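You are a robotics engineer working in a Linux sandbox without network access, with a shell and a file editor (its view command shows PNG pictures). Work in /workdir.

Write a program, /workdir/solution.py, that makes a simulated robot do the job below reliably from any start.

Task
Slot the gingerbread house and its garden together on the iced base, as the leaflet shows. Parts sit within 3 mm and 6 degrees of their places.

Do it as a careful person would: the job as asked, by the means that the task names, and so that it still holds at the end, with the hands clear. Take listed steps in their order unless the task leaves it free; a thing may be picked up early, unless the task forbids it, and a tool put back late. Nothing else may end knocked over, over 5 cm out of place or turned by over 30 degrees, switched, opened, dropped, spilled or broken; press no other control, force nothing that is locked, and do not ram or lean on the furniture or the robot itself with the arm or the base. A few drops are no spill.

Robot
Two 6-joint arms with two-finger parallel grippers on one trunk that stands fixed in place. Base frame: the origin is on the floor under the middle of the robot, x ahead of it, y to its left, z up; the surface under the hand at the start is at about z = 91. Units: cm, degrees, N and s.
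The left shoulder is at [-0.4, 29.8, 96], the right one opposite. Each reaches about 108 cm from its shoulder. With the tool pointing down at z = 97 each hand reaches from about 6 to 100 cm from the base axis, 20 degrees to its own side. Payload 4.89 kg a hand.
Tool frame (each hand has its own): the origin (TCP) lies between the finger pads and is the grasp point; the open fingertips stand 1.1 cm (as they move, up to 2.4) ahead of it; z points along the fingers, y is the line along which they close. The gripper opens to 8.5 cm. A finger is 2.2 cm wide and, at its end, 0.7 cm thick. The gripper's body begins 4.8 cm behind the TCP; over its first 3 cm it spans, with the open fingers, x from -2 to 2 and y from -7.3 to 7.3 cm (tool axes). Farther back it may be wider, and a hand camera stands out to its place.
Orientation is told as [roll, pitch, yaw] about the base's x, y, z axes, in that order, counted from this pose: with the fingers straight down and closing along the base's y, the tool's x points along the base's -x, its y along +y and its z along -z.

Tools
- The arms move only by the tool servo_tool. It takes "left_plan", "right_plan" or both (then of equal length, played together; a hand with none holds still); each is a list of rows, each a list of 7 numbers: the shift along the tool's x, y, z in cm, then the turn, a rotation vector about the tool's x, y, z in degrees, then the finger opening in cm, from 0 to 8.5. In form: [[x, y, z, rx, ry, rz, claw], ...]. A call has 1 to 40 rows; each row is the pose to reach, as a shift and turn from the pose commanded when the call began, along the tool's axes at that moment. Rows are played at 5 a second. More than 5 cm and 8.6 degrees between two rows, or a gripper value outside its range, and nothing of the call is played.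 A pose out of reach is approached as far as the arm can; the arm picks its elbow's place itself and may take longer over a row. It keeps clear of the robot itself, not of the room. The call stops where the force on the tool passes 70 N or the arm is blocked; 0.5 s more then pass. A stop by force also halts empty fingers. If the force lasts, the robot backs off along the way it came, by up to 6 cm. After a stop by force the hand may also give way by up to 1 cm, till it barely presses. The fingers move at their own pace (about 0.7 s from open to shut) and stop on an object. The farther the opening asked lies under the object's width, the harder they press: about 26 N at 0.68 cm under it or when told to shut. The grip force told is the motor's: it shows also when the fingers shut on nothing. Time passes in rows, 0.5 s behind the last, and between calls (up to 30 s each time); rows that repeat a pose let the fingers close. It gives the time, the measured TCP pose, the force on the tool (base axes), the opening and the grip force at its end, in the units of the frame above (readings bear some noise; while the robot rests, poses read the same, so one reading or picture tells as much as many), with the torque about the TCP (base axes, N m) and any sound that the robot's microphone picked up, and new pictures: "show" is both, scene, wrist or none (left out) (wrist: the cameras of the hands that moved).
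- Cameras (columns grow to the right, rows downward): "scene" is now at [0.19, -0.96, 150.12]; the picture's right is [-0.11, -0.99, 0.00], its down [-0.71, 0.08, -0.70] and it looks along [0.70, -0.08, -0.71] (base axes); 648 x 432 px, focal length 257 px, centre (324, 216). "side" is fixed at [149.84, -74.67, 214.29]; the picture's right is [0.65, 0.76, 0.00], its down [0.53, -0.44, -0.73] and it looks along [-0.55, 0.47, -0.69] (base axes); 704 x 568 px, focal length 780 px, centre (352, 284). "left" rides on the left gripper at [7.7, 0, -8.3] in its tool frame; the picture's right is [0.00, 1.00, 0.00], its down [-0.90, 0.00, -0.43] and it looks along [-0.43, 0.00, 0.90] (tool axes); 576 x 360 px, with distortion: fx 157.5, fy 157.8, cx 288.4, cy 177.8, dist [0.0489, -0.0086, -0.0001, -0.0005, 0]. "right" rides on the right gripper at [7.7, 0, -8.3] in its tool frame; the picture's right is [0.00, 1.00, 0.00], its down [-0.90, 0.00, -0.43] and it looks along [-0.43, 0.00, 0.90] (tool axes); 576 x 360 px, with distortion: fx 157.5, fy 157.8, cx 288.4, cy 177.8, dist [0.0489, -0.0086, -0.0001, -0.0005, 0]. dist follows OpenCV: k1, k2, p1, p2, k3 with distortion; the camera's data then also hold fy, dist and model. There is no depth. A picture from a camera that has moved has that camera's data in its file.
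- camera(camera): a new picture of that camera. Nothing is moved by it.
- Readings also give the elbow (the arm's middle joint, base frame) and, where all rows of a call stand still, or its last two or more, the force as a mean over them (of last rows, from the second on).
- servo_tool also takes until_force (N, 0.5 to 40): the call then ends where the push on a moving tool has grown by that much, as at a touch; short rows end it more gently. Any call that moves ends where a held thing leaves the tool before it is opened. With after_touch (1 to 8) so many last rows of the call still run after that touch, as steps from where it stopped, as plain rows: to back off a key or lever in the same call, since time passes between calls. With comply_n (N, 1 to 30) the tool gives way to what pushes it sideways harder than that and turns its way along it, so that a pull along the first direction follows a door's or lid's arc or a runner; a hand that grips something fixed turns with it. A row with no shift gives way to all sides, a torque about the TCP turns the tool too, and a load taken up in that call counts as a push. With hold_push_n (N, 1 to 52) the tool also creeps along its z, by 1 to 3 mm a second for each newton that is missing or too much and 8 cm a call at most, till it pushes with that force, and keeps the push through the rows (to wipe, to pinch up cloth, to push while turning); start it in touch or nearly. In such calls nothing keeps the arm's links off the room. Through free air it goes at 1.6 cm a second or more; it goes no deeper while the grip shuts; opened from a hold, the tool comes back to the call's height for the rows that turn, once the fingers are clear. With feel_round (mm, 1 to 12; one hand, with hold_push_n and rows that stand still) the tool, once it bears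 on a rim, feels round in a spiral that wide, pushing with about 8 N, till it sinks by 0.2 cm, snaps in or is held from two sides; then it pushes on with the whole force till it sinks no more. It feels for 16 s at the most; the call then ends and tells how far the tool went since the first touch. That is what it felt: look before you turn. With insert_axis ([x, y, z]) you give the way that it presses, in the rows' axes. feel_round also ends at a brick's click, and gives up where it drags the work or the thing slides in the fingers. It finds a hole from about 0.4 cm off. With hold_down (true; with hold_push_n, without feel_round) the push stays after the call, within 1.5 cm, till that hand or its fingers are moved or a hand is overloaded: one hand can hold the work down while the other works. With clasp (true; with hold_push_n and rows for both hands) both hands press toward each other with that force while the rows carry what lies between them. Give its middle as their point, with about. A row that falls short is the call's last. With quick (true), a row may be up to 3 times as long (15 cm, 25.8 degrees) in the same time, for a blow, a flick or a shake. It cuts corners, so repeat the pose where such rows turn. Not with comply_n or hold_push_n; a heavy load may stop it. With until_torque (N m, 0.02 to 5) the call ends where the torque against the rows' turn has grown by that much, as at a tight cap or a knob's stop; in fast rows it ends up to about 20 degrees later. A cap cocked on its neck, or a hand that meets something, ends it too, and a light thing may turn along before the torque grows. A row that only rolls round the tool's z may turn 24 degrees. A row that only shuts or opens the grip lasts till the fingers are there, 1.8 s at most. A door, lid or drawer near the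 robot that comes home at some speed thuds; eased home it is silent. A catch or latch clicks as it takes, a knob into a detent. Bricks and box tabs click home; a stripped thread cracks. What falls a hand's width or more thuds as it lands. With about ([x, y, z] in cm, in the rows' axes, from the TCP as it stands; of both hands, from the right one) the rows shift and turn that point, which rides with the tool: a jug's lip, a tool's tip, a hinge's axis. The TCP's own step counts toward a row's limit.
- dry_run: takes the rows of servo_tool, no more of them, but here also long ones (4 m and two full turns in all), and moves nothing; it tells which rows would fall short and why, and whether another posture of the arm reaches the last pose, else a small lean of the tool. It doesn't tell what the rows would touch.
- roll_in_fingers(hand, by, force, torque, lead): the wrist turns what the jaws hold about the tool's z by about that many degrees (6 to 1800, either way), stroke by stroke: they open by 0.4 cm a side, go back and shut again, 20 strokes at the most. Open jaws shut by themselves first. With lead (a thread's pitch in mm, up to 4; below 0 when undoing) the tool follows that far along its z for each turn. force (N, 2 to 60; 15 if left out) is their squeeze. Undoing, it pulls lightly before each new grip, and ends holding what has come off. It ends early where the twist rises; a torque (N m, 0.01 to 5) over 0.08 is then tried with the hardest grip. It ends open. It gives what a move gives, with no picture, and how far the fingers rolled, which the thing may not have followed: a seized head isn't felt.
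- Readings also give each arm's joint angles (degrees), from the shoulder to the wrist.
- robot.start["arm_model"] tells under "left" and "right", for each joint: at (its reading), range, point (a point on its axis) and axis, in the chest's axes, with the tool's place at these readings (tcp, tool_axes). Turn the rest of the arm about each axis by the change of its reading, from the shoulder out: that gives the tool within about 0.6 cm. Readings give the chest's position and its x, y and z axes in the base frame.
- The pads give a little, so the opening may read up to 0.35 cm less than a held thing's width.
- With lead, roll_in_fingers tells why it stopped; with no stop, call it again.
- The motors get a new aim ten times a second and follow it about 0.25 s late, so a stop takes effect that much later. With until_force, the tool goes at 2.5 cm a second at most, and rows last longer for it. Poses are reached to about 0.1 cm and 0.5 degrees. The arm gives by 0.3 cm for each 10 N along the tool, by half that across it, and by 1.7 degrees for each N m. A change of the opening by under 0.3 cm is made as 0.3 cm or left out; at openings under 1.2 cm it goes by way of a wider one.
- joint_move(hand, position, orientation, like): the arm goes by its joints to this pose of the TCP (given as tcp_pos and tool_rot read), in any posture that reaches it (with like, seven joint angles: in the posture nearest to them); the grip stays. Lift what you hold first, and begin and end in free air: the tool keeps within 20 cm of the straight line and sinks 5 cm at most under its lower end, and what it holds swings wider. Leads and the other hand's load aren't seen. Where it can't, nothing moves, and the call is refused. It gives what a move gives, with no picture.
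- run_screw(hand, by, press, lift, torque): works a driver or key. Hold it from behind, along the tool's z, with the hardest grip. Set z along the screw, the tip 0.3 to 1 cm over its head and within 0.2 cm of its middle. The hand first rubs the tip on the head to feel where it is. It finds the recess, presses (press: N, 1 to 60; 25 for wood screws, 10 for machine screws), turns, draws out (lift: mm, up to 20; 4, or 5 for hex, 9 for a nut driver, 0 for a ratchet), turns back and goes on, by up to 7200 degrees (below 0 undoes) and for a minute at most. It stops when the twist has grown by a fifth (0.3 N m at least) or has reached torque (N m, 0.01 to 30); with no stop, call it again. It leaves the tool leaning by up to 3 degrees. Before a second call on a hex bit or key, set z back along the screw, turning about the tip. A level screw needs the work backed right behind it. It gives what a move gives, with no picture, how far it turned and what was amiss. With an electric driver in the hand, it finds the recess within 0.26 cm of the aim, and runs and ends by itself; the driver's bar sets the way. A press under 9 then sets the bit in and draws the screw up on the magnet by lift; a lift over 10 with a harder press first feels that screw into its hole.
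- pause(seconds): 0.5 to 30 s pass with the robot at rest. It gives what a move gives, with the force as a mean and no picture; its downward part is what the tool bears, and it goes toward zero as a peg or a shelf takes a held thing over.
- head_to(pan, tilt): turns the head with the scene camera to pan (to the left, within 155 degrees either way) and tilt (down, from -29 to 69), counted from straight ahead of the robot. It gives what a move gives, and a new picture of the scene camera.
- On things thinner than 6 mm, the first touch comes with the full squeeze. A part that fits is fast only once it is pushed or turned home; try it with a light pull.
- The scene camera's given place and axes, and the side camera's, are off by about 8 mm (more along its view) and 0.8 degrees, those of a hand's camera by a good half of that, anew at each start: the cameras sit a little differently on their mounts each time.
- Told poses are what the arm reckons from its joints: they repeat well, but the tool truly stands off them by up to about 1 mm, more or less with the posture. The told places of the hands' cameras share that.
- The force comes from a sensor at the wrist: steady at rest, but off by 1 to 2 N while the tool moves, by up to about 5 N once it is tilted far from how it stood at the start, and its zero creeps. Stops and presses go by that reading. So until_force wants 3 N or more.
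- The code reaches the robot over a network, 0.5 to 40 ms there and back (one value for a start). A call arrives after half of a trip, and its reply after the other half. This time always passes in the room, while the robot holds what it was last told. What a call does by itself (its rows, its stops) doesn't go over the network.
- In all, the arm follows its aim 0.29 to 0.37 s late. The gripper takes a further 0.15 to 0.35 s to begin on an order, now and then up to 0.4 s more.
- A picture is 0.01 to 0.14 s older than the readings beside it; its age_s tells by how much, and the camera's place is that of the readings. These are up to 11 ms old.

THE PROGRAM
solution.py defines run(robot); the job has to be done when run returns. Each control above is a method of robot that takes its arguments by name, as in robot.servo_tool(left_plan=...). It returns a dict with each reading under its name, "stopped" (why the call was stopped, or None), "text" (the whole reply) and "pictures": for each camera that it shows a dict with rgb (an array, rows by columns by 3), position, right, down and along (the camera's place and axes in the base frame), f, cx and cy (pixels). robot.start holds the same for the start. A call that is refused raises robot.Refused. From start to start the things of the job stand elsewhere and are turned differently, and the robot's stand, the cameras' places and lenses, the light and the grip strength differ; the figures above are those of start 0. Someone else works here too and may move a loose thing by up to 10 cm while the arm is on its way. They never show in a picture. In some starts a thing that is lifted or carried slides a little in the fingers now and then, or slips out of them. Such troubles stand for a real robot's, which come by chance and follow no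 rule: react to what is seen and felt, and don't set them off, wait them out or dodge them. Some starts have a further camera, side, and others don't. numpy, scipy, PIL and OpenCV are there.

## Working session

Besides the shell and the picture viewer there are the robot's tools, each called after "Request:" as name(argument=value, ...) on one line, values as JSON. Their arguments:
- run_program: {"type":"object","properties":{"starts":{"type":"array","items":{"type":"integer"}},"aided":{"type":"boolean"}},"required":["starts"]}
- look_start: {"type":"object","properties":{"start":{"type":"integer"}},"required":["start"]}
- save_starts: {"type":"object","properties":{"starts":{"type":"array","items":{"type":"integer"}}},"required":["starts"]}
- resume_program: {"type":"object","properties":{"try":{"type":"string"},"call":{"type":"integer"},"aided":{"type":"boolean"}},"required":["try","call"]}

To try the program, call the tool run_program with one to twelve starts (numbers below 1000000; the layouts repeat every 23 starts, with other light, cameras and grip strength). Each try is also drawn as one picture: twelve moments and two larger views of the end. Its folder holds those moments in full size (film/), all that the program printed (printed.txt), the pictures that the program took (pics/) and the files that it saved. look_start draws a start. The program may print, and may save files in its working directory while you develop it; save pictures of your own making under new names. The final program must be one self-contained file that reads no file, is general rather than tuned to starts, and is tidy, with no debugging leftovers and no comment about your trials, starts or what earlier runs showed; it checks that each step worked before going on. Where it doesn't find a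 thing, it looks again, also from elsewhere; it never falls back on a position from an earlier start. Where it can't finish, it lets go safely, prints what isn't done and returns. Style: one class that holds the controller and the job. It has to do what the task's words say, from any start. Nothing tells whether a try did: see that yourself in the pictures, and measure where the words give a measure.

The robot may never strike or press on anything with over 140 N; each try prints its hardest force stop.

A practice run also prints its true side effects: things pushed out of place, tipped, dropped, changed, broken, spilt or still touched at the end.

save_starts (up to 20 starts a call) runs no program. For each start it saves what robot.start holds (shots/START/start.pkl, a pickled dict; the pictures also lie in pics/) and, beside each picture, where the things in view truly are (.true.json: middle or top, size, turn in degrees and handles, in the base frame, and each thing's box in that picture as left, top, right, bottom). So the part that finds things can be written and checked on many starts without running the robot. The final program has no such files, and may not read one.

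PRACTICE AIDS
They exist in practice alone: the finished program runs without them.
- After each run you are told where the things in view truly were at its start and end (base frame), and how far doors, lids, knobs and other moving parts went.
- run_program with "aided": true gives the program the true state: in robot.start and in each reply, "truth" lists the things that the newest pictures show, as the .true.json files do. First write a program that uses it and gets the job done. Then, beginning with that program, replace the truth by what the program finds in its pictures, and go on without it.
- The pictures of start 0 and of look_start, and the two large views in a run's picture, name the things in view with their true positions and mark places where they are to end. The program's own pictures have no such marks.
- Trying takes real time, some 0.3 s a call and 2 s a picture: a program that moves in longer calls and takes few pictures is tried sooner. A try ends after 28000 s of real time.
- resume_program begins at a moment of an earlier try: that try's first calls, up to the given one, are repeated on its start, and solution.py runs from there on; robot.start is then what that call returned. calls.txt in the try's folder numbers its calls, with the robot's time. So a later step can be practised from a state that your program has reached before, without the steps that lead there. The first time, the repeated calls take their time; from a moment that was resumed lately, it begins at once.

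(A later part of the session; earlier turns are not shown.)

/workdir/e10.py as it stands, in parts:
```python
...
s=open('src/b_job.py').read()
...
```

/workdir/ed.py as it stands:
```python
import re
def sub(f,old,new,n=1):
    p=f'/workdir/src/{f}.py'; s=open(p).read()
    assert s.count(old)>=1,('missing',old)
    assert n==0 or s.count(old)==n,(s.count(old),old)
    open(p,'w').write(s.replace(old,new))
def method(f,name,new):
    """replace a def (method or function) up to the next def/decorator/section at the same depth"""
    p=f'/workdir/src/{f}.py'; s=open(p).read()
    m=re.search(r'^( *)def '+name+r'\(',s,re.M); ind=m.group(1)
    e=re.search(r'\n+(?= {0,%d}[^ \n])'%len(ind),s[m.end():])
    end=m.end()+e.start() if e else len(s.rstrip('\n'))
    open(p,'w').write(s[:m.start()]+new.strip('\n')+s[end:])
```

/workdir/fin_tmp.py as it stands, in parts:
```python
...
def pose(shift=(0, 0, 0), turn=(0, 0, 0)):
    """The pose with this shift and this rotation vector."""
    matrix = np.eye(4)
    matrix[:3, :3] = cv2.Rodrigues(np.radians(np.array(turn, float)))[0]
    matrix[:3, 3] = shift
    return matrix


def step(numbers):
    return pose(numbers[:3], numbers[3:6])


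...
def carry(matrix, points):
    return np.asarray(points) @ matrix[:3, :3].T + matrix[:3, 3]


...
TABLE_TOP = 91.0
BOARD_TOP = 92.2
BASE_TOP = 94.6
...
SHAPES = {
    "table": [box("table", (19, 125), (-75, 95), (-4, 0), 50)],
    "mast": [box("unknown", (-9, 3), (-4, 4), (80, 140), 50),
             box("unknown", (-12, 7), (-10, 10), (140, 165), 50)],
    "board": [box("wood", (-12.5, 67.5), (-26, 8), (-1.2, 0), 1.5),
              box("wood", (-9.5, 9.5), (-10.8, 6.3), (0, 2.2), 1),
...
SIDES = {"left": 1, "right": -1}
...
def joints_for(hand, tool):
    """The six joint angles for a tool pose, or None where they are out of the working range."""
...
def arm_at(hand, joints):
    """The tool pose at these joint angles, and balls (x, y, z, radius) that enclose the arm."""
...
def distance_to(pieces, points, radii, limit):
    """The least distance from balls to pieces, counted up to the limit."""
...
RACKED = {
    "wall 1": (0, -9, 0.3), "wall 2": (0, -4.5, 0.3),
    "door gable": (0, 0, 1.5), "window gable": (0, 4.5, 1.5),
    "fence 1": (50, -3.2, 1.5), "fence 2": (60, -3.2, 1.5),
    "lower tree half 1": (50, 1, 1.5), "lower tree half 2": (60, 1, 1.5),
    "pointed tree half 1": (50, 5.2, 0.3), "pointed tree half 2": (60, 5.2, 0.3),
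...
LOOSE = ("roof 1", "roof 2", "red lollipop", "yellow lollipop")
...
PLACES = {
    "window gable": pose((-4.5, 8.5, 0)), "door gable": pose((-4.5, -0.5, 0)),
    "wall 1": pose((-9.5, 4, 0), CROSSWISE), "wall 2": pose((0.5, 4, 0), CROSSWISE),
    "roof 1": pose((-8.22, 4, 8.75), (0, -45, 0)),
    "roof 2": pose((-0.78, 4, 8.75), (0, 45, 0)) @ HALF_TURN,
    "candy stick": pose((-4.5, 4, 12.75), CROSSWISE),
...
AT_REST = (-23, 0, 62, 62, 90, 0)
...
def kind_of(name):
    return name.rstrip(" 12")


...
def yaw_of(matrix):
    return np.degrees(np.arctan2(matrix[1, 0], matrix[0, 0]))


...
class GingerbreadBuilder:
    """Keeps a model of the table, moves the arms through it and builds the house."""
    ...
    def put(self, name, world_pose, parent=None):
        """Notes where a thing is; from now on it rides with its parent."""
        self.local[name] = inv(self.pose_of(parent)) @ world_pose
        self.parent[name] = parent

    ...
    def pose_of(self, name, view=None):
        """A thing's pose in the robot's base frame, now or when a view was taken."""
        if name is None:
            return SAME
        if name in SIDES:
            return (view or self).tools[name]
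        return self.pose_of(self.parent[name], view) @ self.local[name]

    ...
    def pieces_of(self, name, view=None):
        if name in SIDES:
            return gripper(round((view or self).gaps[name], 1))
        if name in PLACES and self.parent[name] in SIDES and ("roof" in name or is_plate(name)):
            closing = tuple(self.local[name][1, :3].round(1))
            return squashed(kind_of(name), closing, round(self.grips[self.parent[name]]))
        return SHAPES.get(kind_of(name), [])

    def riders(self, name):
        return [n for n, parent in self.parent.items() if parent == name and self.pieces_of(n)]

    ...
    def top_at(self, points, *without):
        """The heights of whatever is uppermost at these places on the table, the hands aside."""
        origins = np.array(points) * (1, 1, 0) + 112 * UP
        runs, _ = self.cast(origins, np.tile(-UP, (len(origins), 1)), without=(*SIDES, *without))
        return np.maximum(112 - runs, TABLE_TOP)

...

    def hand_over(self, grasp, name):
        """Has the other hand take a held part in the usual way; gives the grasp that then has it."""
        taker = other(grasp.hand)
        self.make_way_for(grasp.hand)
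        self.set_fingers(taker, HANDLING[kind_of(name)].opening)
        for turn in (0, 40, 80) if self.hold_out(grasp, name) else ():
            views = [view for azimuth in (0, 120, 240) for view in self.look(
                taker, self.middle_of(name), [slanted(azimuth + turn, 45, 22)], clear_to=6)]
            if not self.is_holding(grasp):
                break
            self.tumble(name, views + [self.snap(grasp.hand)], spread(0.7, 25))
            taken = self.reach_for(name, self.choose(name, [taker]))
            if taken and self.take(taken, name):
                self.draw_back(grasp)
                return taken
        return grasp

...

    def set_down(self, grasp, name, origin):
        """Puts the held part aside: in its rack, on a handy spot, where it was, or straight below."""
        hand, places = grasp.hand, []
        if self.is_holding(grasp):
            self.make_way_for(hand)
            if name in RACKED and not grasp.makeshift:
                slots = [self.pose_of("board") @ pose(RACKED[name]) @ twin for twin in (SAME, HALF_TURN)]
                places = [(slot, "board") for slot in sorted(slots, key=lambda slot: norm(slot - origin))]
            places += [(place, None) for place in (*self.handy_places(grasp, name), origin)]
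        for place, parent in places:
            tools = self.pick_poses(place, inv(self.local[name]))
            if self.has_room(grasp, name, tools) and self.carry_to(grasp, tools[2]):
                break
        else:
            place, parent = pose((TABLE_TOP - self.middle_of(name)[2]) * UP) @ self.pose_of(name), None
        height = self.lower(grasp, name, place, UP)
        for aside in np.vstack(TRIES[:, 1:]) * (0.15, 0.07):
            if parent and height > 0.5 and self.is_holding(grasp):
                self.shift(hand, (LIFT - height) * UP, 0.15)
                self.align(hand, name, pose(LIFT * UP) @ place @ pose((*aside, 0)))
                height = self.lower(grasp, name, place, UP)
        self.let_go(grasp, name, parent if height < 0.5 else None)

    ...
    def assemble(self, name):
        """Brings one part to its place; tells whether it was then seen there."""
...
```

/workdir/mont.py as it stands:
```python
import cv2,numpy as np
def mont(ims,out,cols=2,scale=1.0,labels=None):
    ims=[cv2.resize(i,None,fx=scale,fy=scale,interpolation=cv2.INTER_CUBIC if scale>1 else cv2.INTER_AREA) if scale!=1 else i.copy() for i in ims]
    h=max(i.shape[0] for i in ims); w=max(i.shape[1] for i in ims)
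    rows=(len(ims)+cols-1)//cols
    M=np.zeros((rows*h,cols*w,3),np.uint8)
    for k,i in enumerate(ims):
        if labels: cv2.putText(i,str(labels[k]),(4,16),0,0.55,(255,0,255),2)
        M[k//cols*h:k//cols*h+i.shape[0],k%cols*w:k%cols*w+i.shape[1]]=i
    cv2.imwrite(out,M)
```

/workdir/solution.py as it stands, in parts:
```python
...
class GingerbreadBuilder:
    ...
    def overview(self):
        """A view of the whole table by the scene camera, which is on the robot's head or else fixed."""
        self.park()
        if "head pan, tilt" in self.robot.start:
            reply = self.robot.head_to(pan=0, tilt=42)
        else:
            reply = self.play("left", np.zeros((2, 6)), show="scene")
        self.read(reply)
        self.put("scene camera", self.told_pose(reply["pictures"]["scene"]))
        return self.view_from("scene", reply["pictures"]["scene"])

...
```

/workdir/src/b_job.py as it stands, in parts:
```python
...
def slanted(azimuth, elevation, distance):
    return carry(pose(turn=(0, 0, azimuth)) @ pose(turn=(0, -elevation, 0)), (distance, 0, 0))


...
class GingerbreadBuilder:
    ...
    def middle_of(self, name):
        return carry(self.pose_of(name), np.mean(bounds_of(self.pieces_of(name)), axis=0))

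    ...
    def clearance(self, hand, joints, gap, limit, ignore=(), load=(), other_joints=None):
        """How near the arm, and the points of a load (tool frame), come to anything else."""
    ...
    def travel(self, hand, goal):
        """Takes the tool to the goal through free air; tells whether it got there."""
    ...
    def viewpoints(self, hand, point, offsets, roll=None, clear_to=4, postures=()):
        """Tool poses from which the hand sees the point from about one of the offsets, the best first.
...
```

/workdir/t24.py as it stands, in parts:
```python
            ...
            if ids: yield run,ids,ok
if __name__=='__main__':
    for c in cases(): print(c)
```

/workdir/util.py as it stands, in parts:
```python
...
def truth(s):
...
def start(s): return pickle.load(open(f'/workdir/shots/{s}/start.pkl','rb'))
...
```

```bash
cd /workdir && python3 - <<'E'
from ed import *
sub('b_job','''        if "head pan, tilt" in self.robot.start:
            reply = self.robot.head_to(pan=0, tilt=42)
        else:
''','''        try:
            reply = self.robot.head_to(pan=0, tilt=42)
        except self.robot.Refused:
''')
E
./mk final && cp solution.py fin_tmp.py && ./mk && python3 - <<'E'
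import util,numpy as np
import fin_tmp as s
for st in range(23):
    T=util.truth(st); g=[t for t in T if t['name']=='door gable'][0]; yk=[k for k in g if 'turn' in k or 'yaw' in k][0]
    B=s.pose((*g['centre'][:2],0),(0,0,g[yk])); I=np.linalg.inv(B)
    f=lambda n:' '.join('%3.0f,%3.0f'%tuple(s.carry(I,t['centre'])[:2]) for t in T if n in t['name'])
    b=[t for t in T if 'base' in t['name']][0]
    print(st,'board %3.0f %3.0f %3.0f'%(*g['centre'][:2],g[yk]),'| base %3.0f %3.0f'%tuple(b['centre'][:2]),f('base'),'%4.0f'%b[yk],'| roofs',f('roof'),'| lol',f('lolli'))
E
sed -n '/^def fake/,/^def /p' dev.py
```

```text
0 board  71  28 -86 | base  52   0  26,-21   46 | roofs   0,-25  64,-24 | lol  22,  8  52,-26
1 board  80  34 -87 | base  66   8  25,-16  -88 | roofs   3,-24  56,-26 | lol  42,  6  42, -1
2 board  78  29 -89 | base  68   2  28,-10  -89 | roofs  23,-30  51,-29 | lol  69,  6  41,-27
3 board  78  38 -99 | base  44  17  27,-30  113 | roofs  -5,-22  55,-26 | lol  31, -5  40,  2
4 board  77  37 -92 | base  53  13  25,-22  -29 | roofs  -4,-20  63,-24 | lol  43,  8  31,  3
5 board  63  36 -79 | base  52  10  24,-16  -82 | roofs  -2,-23  51,-27 | lol  46,-12  67,-22
6 board  81  36 -89 | base  61  10  26,-21  -73 | roofs  -6,-27  61,-28 | lol  42,  6  35,  2
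7 board  76  30 -92 | base  49   3  28,-27   39 | roofs  -3,-19  61,-23 | lol  44,  8  27,  4
8 board  69  43 -85 | base  65  16  27, -6   87 | roofs   2,-16  44,-31 | lol  68,  4  32,-23
9 board  71  24 -90 | base  44  -3  27,-27  -30 | roofs  -3,-28  55,-28 | lol  22, -6  68, -3
10 board  72  33 -92 | base  61   7  27,-10 -158 | roofs  -9,-24  57, 13 | lol  63,-15  68,-15
11 board  77  30 -91 | base  50   1  29,-27   69 | roofs  -3,-28  57,-26 | lol  44,  9  68, -7
12 board  65  42 -81 | base  59  13  27,-10  -81 | roofs   2,-25  50,-25 | lol  64,-11  39,  5
13 board  73  17 -98 | base  59  -9  28,-10  -98 | roofs  -7,-21  50,-23 | lol  60,-17  39,  9
14 board  69  26 -91 | base  43  -1  27,-25  119 | roofs  -2,-30  57,-27 | lol  63,  8  31,  4
15 board  75  30 -94 | base  47  11  21,-26   85 | roofs  -1,-26  63,-22 | lol  64,  9  44, -8
16 board  73  36 -92 | base  53  14  24,-19    2 | roofs  -1,-30  58,-23 | lol  42,  4  39,-27
17 board  84  33 -94 | base  55  11  24,-27  -90 | roofs  -6,-20  53,-23 | lol  44, -8  68, -4
18 board  78  38 -93 | base  57  12  27,-19   11 | roofs  -0,-27  54,-30 | lol  25,  4  33,  8
19 board  65  25 -81 | base  42  -3  24,-27   25 | roofs  -8,-19  57,-29 | lol  41, -5  67,-16
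20 board  77  53 -89 | base  52  19  33,-25  -15 | roofs   4,-29  59,-29 | lol  68, -9  68,  0
21 board  71  33 -82 | base  50  -3  32,-26  -81 | roofs  -4,-28  58,-30 | lol  23,  2  38, -2
22 board  68  33 -92 | base  65   3  29, -2   88 | roofs  -8,-20  57,-25 | lol  22,-20  40,-26
def fake(run,part):
    d=glob.glob(f'/workdir/runs/{run}')[0]
    calls,local,parent,tints,openings=pickle.load(open(d+'/states.pkl','rb'))[part]
    b=GingerbreadBuilder(Fake(start(int(d.split('start')[-1])))); b.local,b.parent,b.tints=dict(local),dict(parent),tints
    for h in SIDES: b.joints[h]=np.array(AT_REST,float); b.tools[h]=arm_at(h,AT_REST)[0]; b.gaps[h]=b.openings[h]=2
    def play(hand,rows,**o):
        T=b.tools[hand]@step(rows[-1]); j=joints_for(hand,T); b.robot.calls+=1
        if j is None: return {'stopped':'reach'}
        b.tools[hand]=T; b.joints[hand]=j; b.gaps[hand]=b.openings[hand]; b.grips[hand]=0
        for n in b.riders(hand): b.gaps[hand]=max(b.gaps[hand],b.width.get(hand,0)); b.grips[hand]=5
        return {'stopped':None}
    b.play=play; b.width={}; b.snap=lambda h:None; b.tumble=b.fit=lambda *a,**k:None; b.match=lambda *a:1
    def grip(g): b.width[g.hand]=b.gaps[g.hand]=g.width; b.openings[g.hand]=g.width-.2; b.grips[g.hand]=5; return True
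    b.grip=grip
    return b
def rest(b):
```

```bash
cd /workdir && head -12 dev.py && cat > synth.py <<'E'
import sys,time,types,numpy as np
from fin_tmp import *
import fin_tmp as s, util
def make(seed):
    r=np.random.default_rng(seed); U=r.uniform
    b=GingerbreadBuilder(types.SimpleNamespace(start=util.start(0),Refused=KeyError))
    for h in SIDES: b.joints[h]=np.array(AT_REST,float); b.tools[h]=arm_at(h,AT_REST)[0]; b.gaps[h]=b.openings[h]=2
    while True:
        B=pose((U(62,86),U(15,55),BOARD_TOP),(0,0,U(-100,-79)))
        base=pose(carry(B,(U(21,33),U(-31,-2),BASE_TOP-BOARD_TOP)),(0,0,U(0,360)))
        if base[0,3]<41 or carry(B,(60,5.2,0))[0]>91: continue
        b.put('board',B)
        for n,p in RACKED.items(): b.put(n,pose(p),'board')
        b.put('base',base)
        rel=carry(inv(B)@base,np.array(list(product((-14.5,14.5),(-11.5,11.5),[0]))))
        edge=np.vstack([rel[i]+(rel[j]-rel[i])*t for i,j in((0,1),(0,2),(1,3),(2,3)) for t in np.linspace(0,1,12)])
        if not ((edge[:,1]>-14.5)&((edge[:,0]<10.5)|(edge[:,0]>44.5))).any(): break
    b.put('leaflet',pose((max(81,B[0,3]+U(12,18)),B[1,3]+U(-10,8),TABLE_TOP),(0,0,-90+U(-7,4))))
    for n in LOOSE:
        while True:
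            if 'roof' in n:
                p=carry(B,(U(-9,4) if n[-1]=='1' else U(44,64),U(-31,-15),0)); T=pose(p,(0,0,U(0,360)))
                T[2,3]=b.top_at([p])[0]+.4
            else:
                p=carry(B,(U(20,70),U(-28,10),0)); T=pose(p,(0,0,U(0,360)))@pose(turn=(0,80,0)); T[2,3]=b.top_at([p])[0]+1.2
            pts=carry(T,np.vstack([q.points for q in SHAPES[kind_of(n)]]))
            if T[2,3]<93.5 and p[0]>38 and p[0]<90 and all(distance_to(b.pieces_of(m),carry(inv(b.pose_of(m)),pts),np.zeros(len(pts)),1)>(.8 if m not in('board','table') else -.1) for m in b.local if b.pieces_of(m)): break
        b.put(n,T)
    b.width={}; b.notes=[]
    def play(hand,rows,**o):
        T=b.tools[hand]@step(rows[-1]); j=joints_for(hand,T)
        if j is None: b.notes.append('reach'); return {'stopped':'reach'}
        b.tools[hand]=T; b.joints[hand]=j; b.gaps[hand]=b.openings[hand]; b.grips[hand]=0
        if b.riders(hand) and b.openings[hand]<b.width.get(hand,0): b.gaps[hand]=b.width[hand]; b.grips[hand]=5
        return {'stopped':None}
    b.play=play; b.snap=lambda h:h; b.tumble=b.fit=b.scan=lambda *a,**k:None; b.match=lambda *a:1; b.find_stick=lambda *a:2
    def rec(n,v):
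        if len(v)<2: b.notes.append('%s: %d views'%(n,len(v)))
        return bool(v)
    b.recognise=rec
    def mh(g,n,v,reach):
        if reach==12 and len(v)<3 and 'lolli' not in n: b.notes.append('%s held: %d views'%(n,len(v)))
        return True
    b.measure_held=mh
    def grip(g): b.width[g.hand]=b.gaps[g.hand]=g.width; b.openings[g.hand]=g.width-.2; b.grips[g.hand]=5; return True
    b.grip=grip
    for k in ('set_down','drag','hand_over'):
        def w(*a,k=k,f=getattr(b,k)): b.notes.append('%s %s'%(k,[x for x in a if isinstance(x,str)][0])); return f(*a)
        setattr(b,k,w)
    return b
if __name__=='__main__':
  for seed in range(int(sys.argv[1]),int(sys.argv[2])):
    t=time.process_time(); b=make(seed); B,S=b.pose_of('board'),b.pose_of('base'); bad=None
    try:
        for n in PLACES:
            if not b.assemble(n): bad=n; break
    except Exception as e: bad=repr(e)
    print(seed,'board %.0f %.0f %.0f base %.0f %.0f %.0f'%(*B[:2,3],yaw_of(B),*S[:2,3],yaw_of(S)),'FAIL '+bad if bad else 'ok',b.notes[:8],'%.0fs'%(time.process_time()-t),flush=True)
E
timeout 400 python3 synth.py 0 2
```

```text
import sys,glob,pickle,importlib,time
import numpy as np, cv2
from types import SimpleNamespace
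sys.path.insert(0,'/workdir')
src=''.join(open(f'/workdir/src/{f}.py').read() for f in ('a_model','b_job','b2_job'))
exec(compile(src,'core','exec'),globals())
from util import truth,start,load
from mont import mont
np.set_printoptions(suppress=True,precision=2,linewidth=170)
def survey(path):
    d=pickle.load(open(glob.glob(f'/workdir/runs/{path}')[0]+'/survey.pkl','rb'))
    b=GingerbreadBuilder(SimpleNamespace(start=d['start'])); b.local=d['local']; b.parent=d['parent']
0 board 77 44 -89 base 70 12 1 FAIL window gable ['window gable: 0 views', 'window gable: 0 views', 'window gable: 0 views', 'drag window gable', 'drag window gable', 'drag window gable', 'drag window gable', 'drag window gable'] 229s
```

```bash
cd /workdir && sed -n 256,372p src/b_job.py; timeout 100 python3 - <<'E'
from synth import *
b=make(0); p=b.middle_of('window gable'); print(p, b.pose_of('leaflet')[:3,3])
v=list(islice(b.viewpoints('left',p,[slanted(180,50,20)],clear_to=7),2)); print(len(v))
print(b.clearance('left',b.joints['left'],2,10), b.tools['left'][:3,3])
if v: print(b.travel('left',v[0]), b.notes)
E
```

```text
        if opening != self.openings[hand]:
            self.openings[hand] = opening
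            self.play(hand, np.zeros((6, 6)))

    def glide(self, hand, goal, pace=0.4, touch=None):
        """Moves the tool straight to the goal, so far a row; tells whether nothing stopped it."""
        for _ in range(6):
            move = numbers_of(inv(self.tools[hand]) @ goal)
            count = int(max(norm(move[:3]) / pace, norm(move[3:]) / 3)) + 1
            rows = [np.round(move * k / count / STEPS) * STEPS for k in range(1, min(count, 38) + 1)]
            if self.play(hand, rows + rows[-1:] * 2, **({"until_force": touch} if touch else {}))["stopped"]:
                return False
            if count <= 38:
                return True
        return False

    def shift(self, hand, by, pace=0.4, touch=None):
        return self.glide(hand, pose(by) @ self.tools[hand], pace, touch)

    @staticmethod
    def leg(hand, start, end):
        """Joint angles from start to end, one set for each row, setting off and ending gently."""
        tools = [arm_at(hand, joints)[0] for joints in np.linspace(start, end, 9)]
        steps = np.array([numbers_of(inv(a) @ b) for a, b in zip(tools, tools[1:])])
        rows = 8 * max(norm(steps[:, :3], axis=1).max() / 4.2, norm(steps[:, 3:], axis=1).max() / 7.4,
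                       np.abs(end - start).max() / 8 / 9)
        count = int(rows * np.pi / 2) + 2
        return [start + (end - start) * (1 - np.cos(np.pi * k / count)) / 2
                for k in range(1, count + 1)]

    @staticmethod
    def withdrawn(hand, tool, back, rise):
        """Joint angles for the tool so far back and higher; if need be drawn in, or else leaning."""
        inward = unit((shoulder_of(hand) - tool[:3, 3]) * (1, 1, 0))
        tool = pose(rise * UP) @ tool @ pose((0, 0, -back))
        axis = np.cross(UP, inward) @ tool[:3, :3]
        for tools in ((pose(way * inward) @ tool for way in range(0, back + rise + 1, 2)),
                      (tool @ pose(turn=lean * axis) for lean in range(0, 31, 5))):
            postures = (joints_for(hand, tool) for tool in tools)
            yield from islice((joints for joints in postures if joints is not None), 1)

    def route(self, hand, goal):
        """Rows of joint angles that lead to the goal clear of everything, or None."""
        start, first, last = self.tools[hand], self.joints[hand], joints_for(hand, goal)
        if last is None:
            return None
        load = self.load_of(hand)
        gap = self.gaps[hand] if load else self.openings[hand]
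        ends = [(tool[:3, 3], self.clearance(hand, joints, gap, 1.5, load=load))
                for tool, joints in ((start, first), (goal, last))]
        stops = [joints for tool in (start, goal) for way in WAYS_OUT
                 for joints in self.withdrawn(hand, tool, *way)]
        stops = np.array([first, last, *np.unique(stops, axis=0)])
        chance = np.random.default_rng(0)
        detours = [chance.choice(stops, (40, 2)).mean(1) + chance.normal(size=(40, 3)) @ DETOURS,
                   chance.choice(stops, 30) + chance.normal(size=(30, 3)) @ DETOURS / 3]
        stops = np.vstack([stops, np.clip(np.vstack(detours), *JOINT_RANGE.T)])
        lengths = cdist(stops * JOINT_WEIGHTS, stops * JOINT_WEIGHTS) + 8

        def is_clear(joints):
            tcp = arm_at(hand, joints)[0][:3, 3]
            needs = [(norm(tcp - at), room - 0.1) for at, room in ends]
            need = min(2.5, *(max(room, min(room, 0) + 0.12 * way) for way, room in needs))
            return self.clearance(hand, joints, gap, need, load=load) >= need

        @lru_cache(maxsize=None)
        def is_open(a, b):
            way = norm(arm_at(hand, stops[a])[0][:3, 3] - arm_at(hand, stops[b])[0][:3, 3])
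            count = int(max(way / 1.5, np.abs(stops[a] - stops[b]).max() / 6)) + 2
            return all(map(is_clear, chance.permutation(np.linspace(stops[a], stops[b], count + 1))))

        for attempt in range(250):
            if attempt == 1:
                lengths[:, [not is_clear(joints) for joints in stops]] = np.inf
            before = dijkstra(lengths, indices=0, return_predecessors=True)[1]
            path = [1]
            while path[0] > 0:
                path.insert(0, before[path[0]])
            if path[0] < 0:
                break
            legs = list(zip(path, path[1:]))
            closed = next((leg for leg in legs if not is_open(*leg)), None)
            if closed is None:
                return [joints for a, b in legs for joints in self.leg(hand, stops[a], stops[b])] + [last]
            lengths[closed] = np.inf
        return None

    def travel(self, hand, goal):
        """Takes the tool to the goal through free air; tells whether it got there."""
        route = self.route(hand, goal)
        if route is None:
            return False
        tools = [arm_at(hand, joints)[0] for joints in route]
        while tools:
            rows = []
            while tools and len(rows) < 40 and not (rows and norm(rows[-1][3:]) > 140):
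                end = tools.pop(0)
                rows.append(numbers_of(inv(self.tools[hand]) @ end))
            stopped = self.play(hand, rows)["stopped"]
            miss = numbers_of(inv(self.tools[hand]) @ end)
            if stopped or norm(miss[:3]) > 0.7 or norm(miss[3:]) > 2:
                return False
        return True

    def park(self, *hands):
        """Takes these hands, or both, out of the way; one may have to wait for the other."""
        for hand in hands or (*SIDES, *SIDES):
            rest = arm_at(hand, AT_REST)[0]
            if norm(self.tools[hand][:3, 3] - rest[:3, 3]) > 1:
                self.travel(hand, rest)

    def make_way_for(self, hand):
        self.park(other(hand))
        if norm(self.joints[other(hand)] - AT_REST) > 5:
            self.park()

    # ------------------------------------------------------------ taking pictures
[0.   4.5  6.85] [93.70368428 34.78440279 91.        ]
0
9.0 [ 52.3009414   47.09635454 132.69328526]
```

```bash
cd /workdir && sed -i "s/b.put(n,pose(p),'board')/b.put(n,B@pose(p),'board')/" synth.py && timeout 400 python3 synth.py 0 1
```

```text
0 board 77 44 -89 base 70 12 1 ok [] 70s
```

```bash
cd /workdir; (OMP_NUM_THREADS=1 OPENBLAS_NUM_THREADS=1 nohup nice -n 15 timeout 3300 python3 synth.py 1 60 > synth.out 2>&1 &) ; ./mk; tail -1 solution.py
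```

```text
    print('cpu %.0f' % time.process_time())
```

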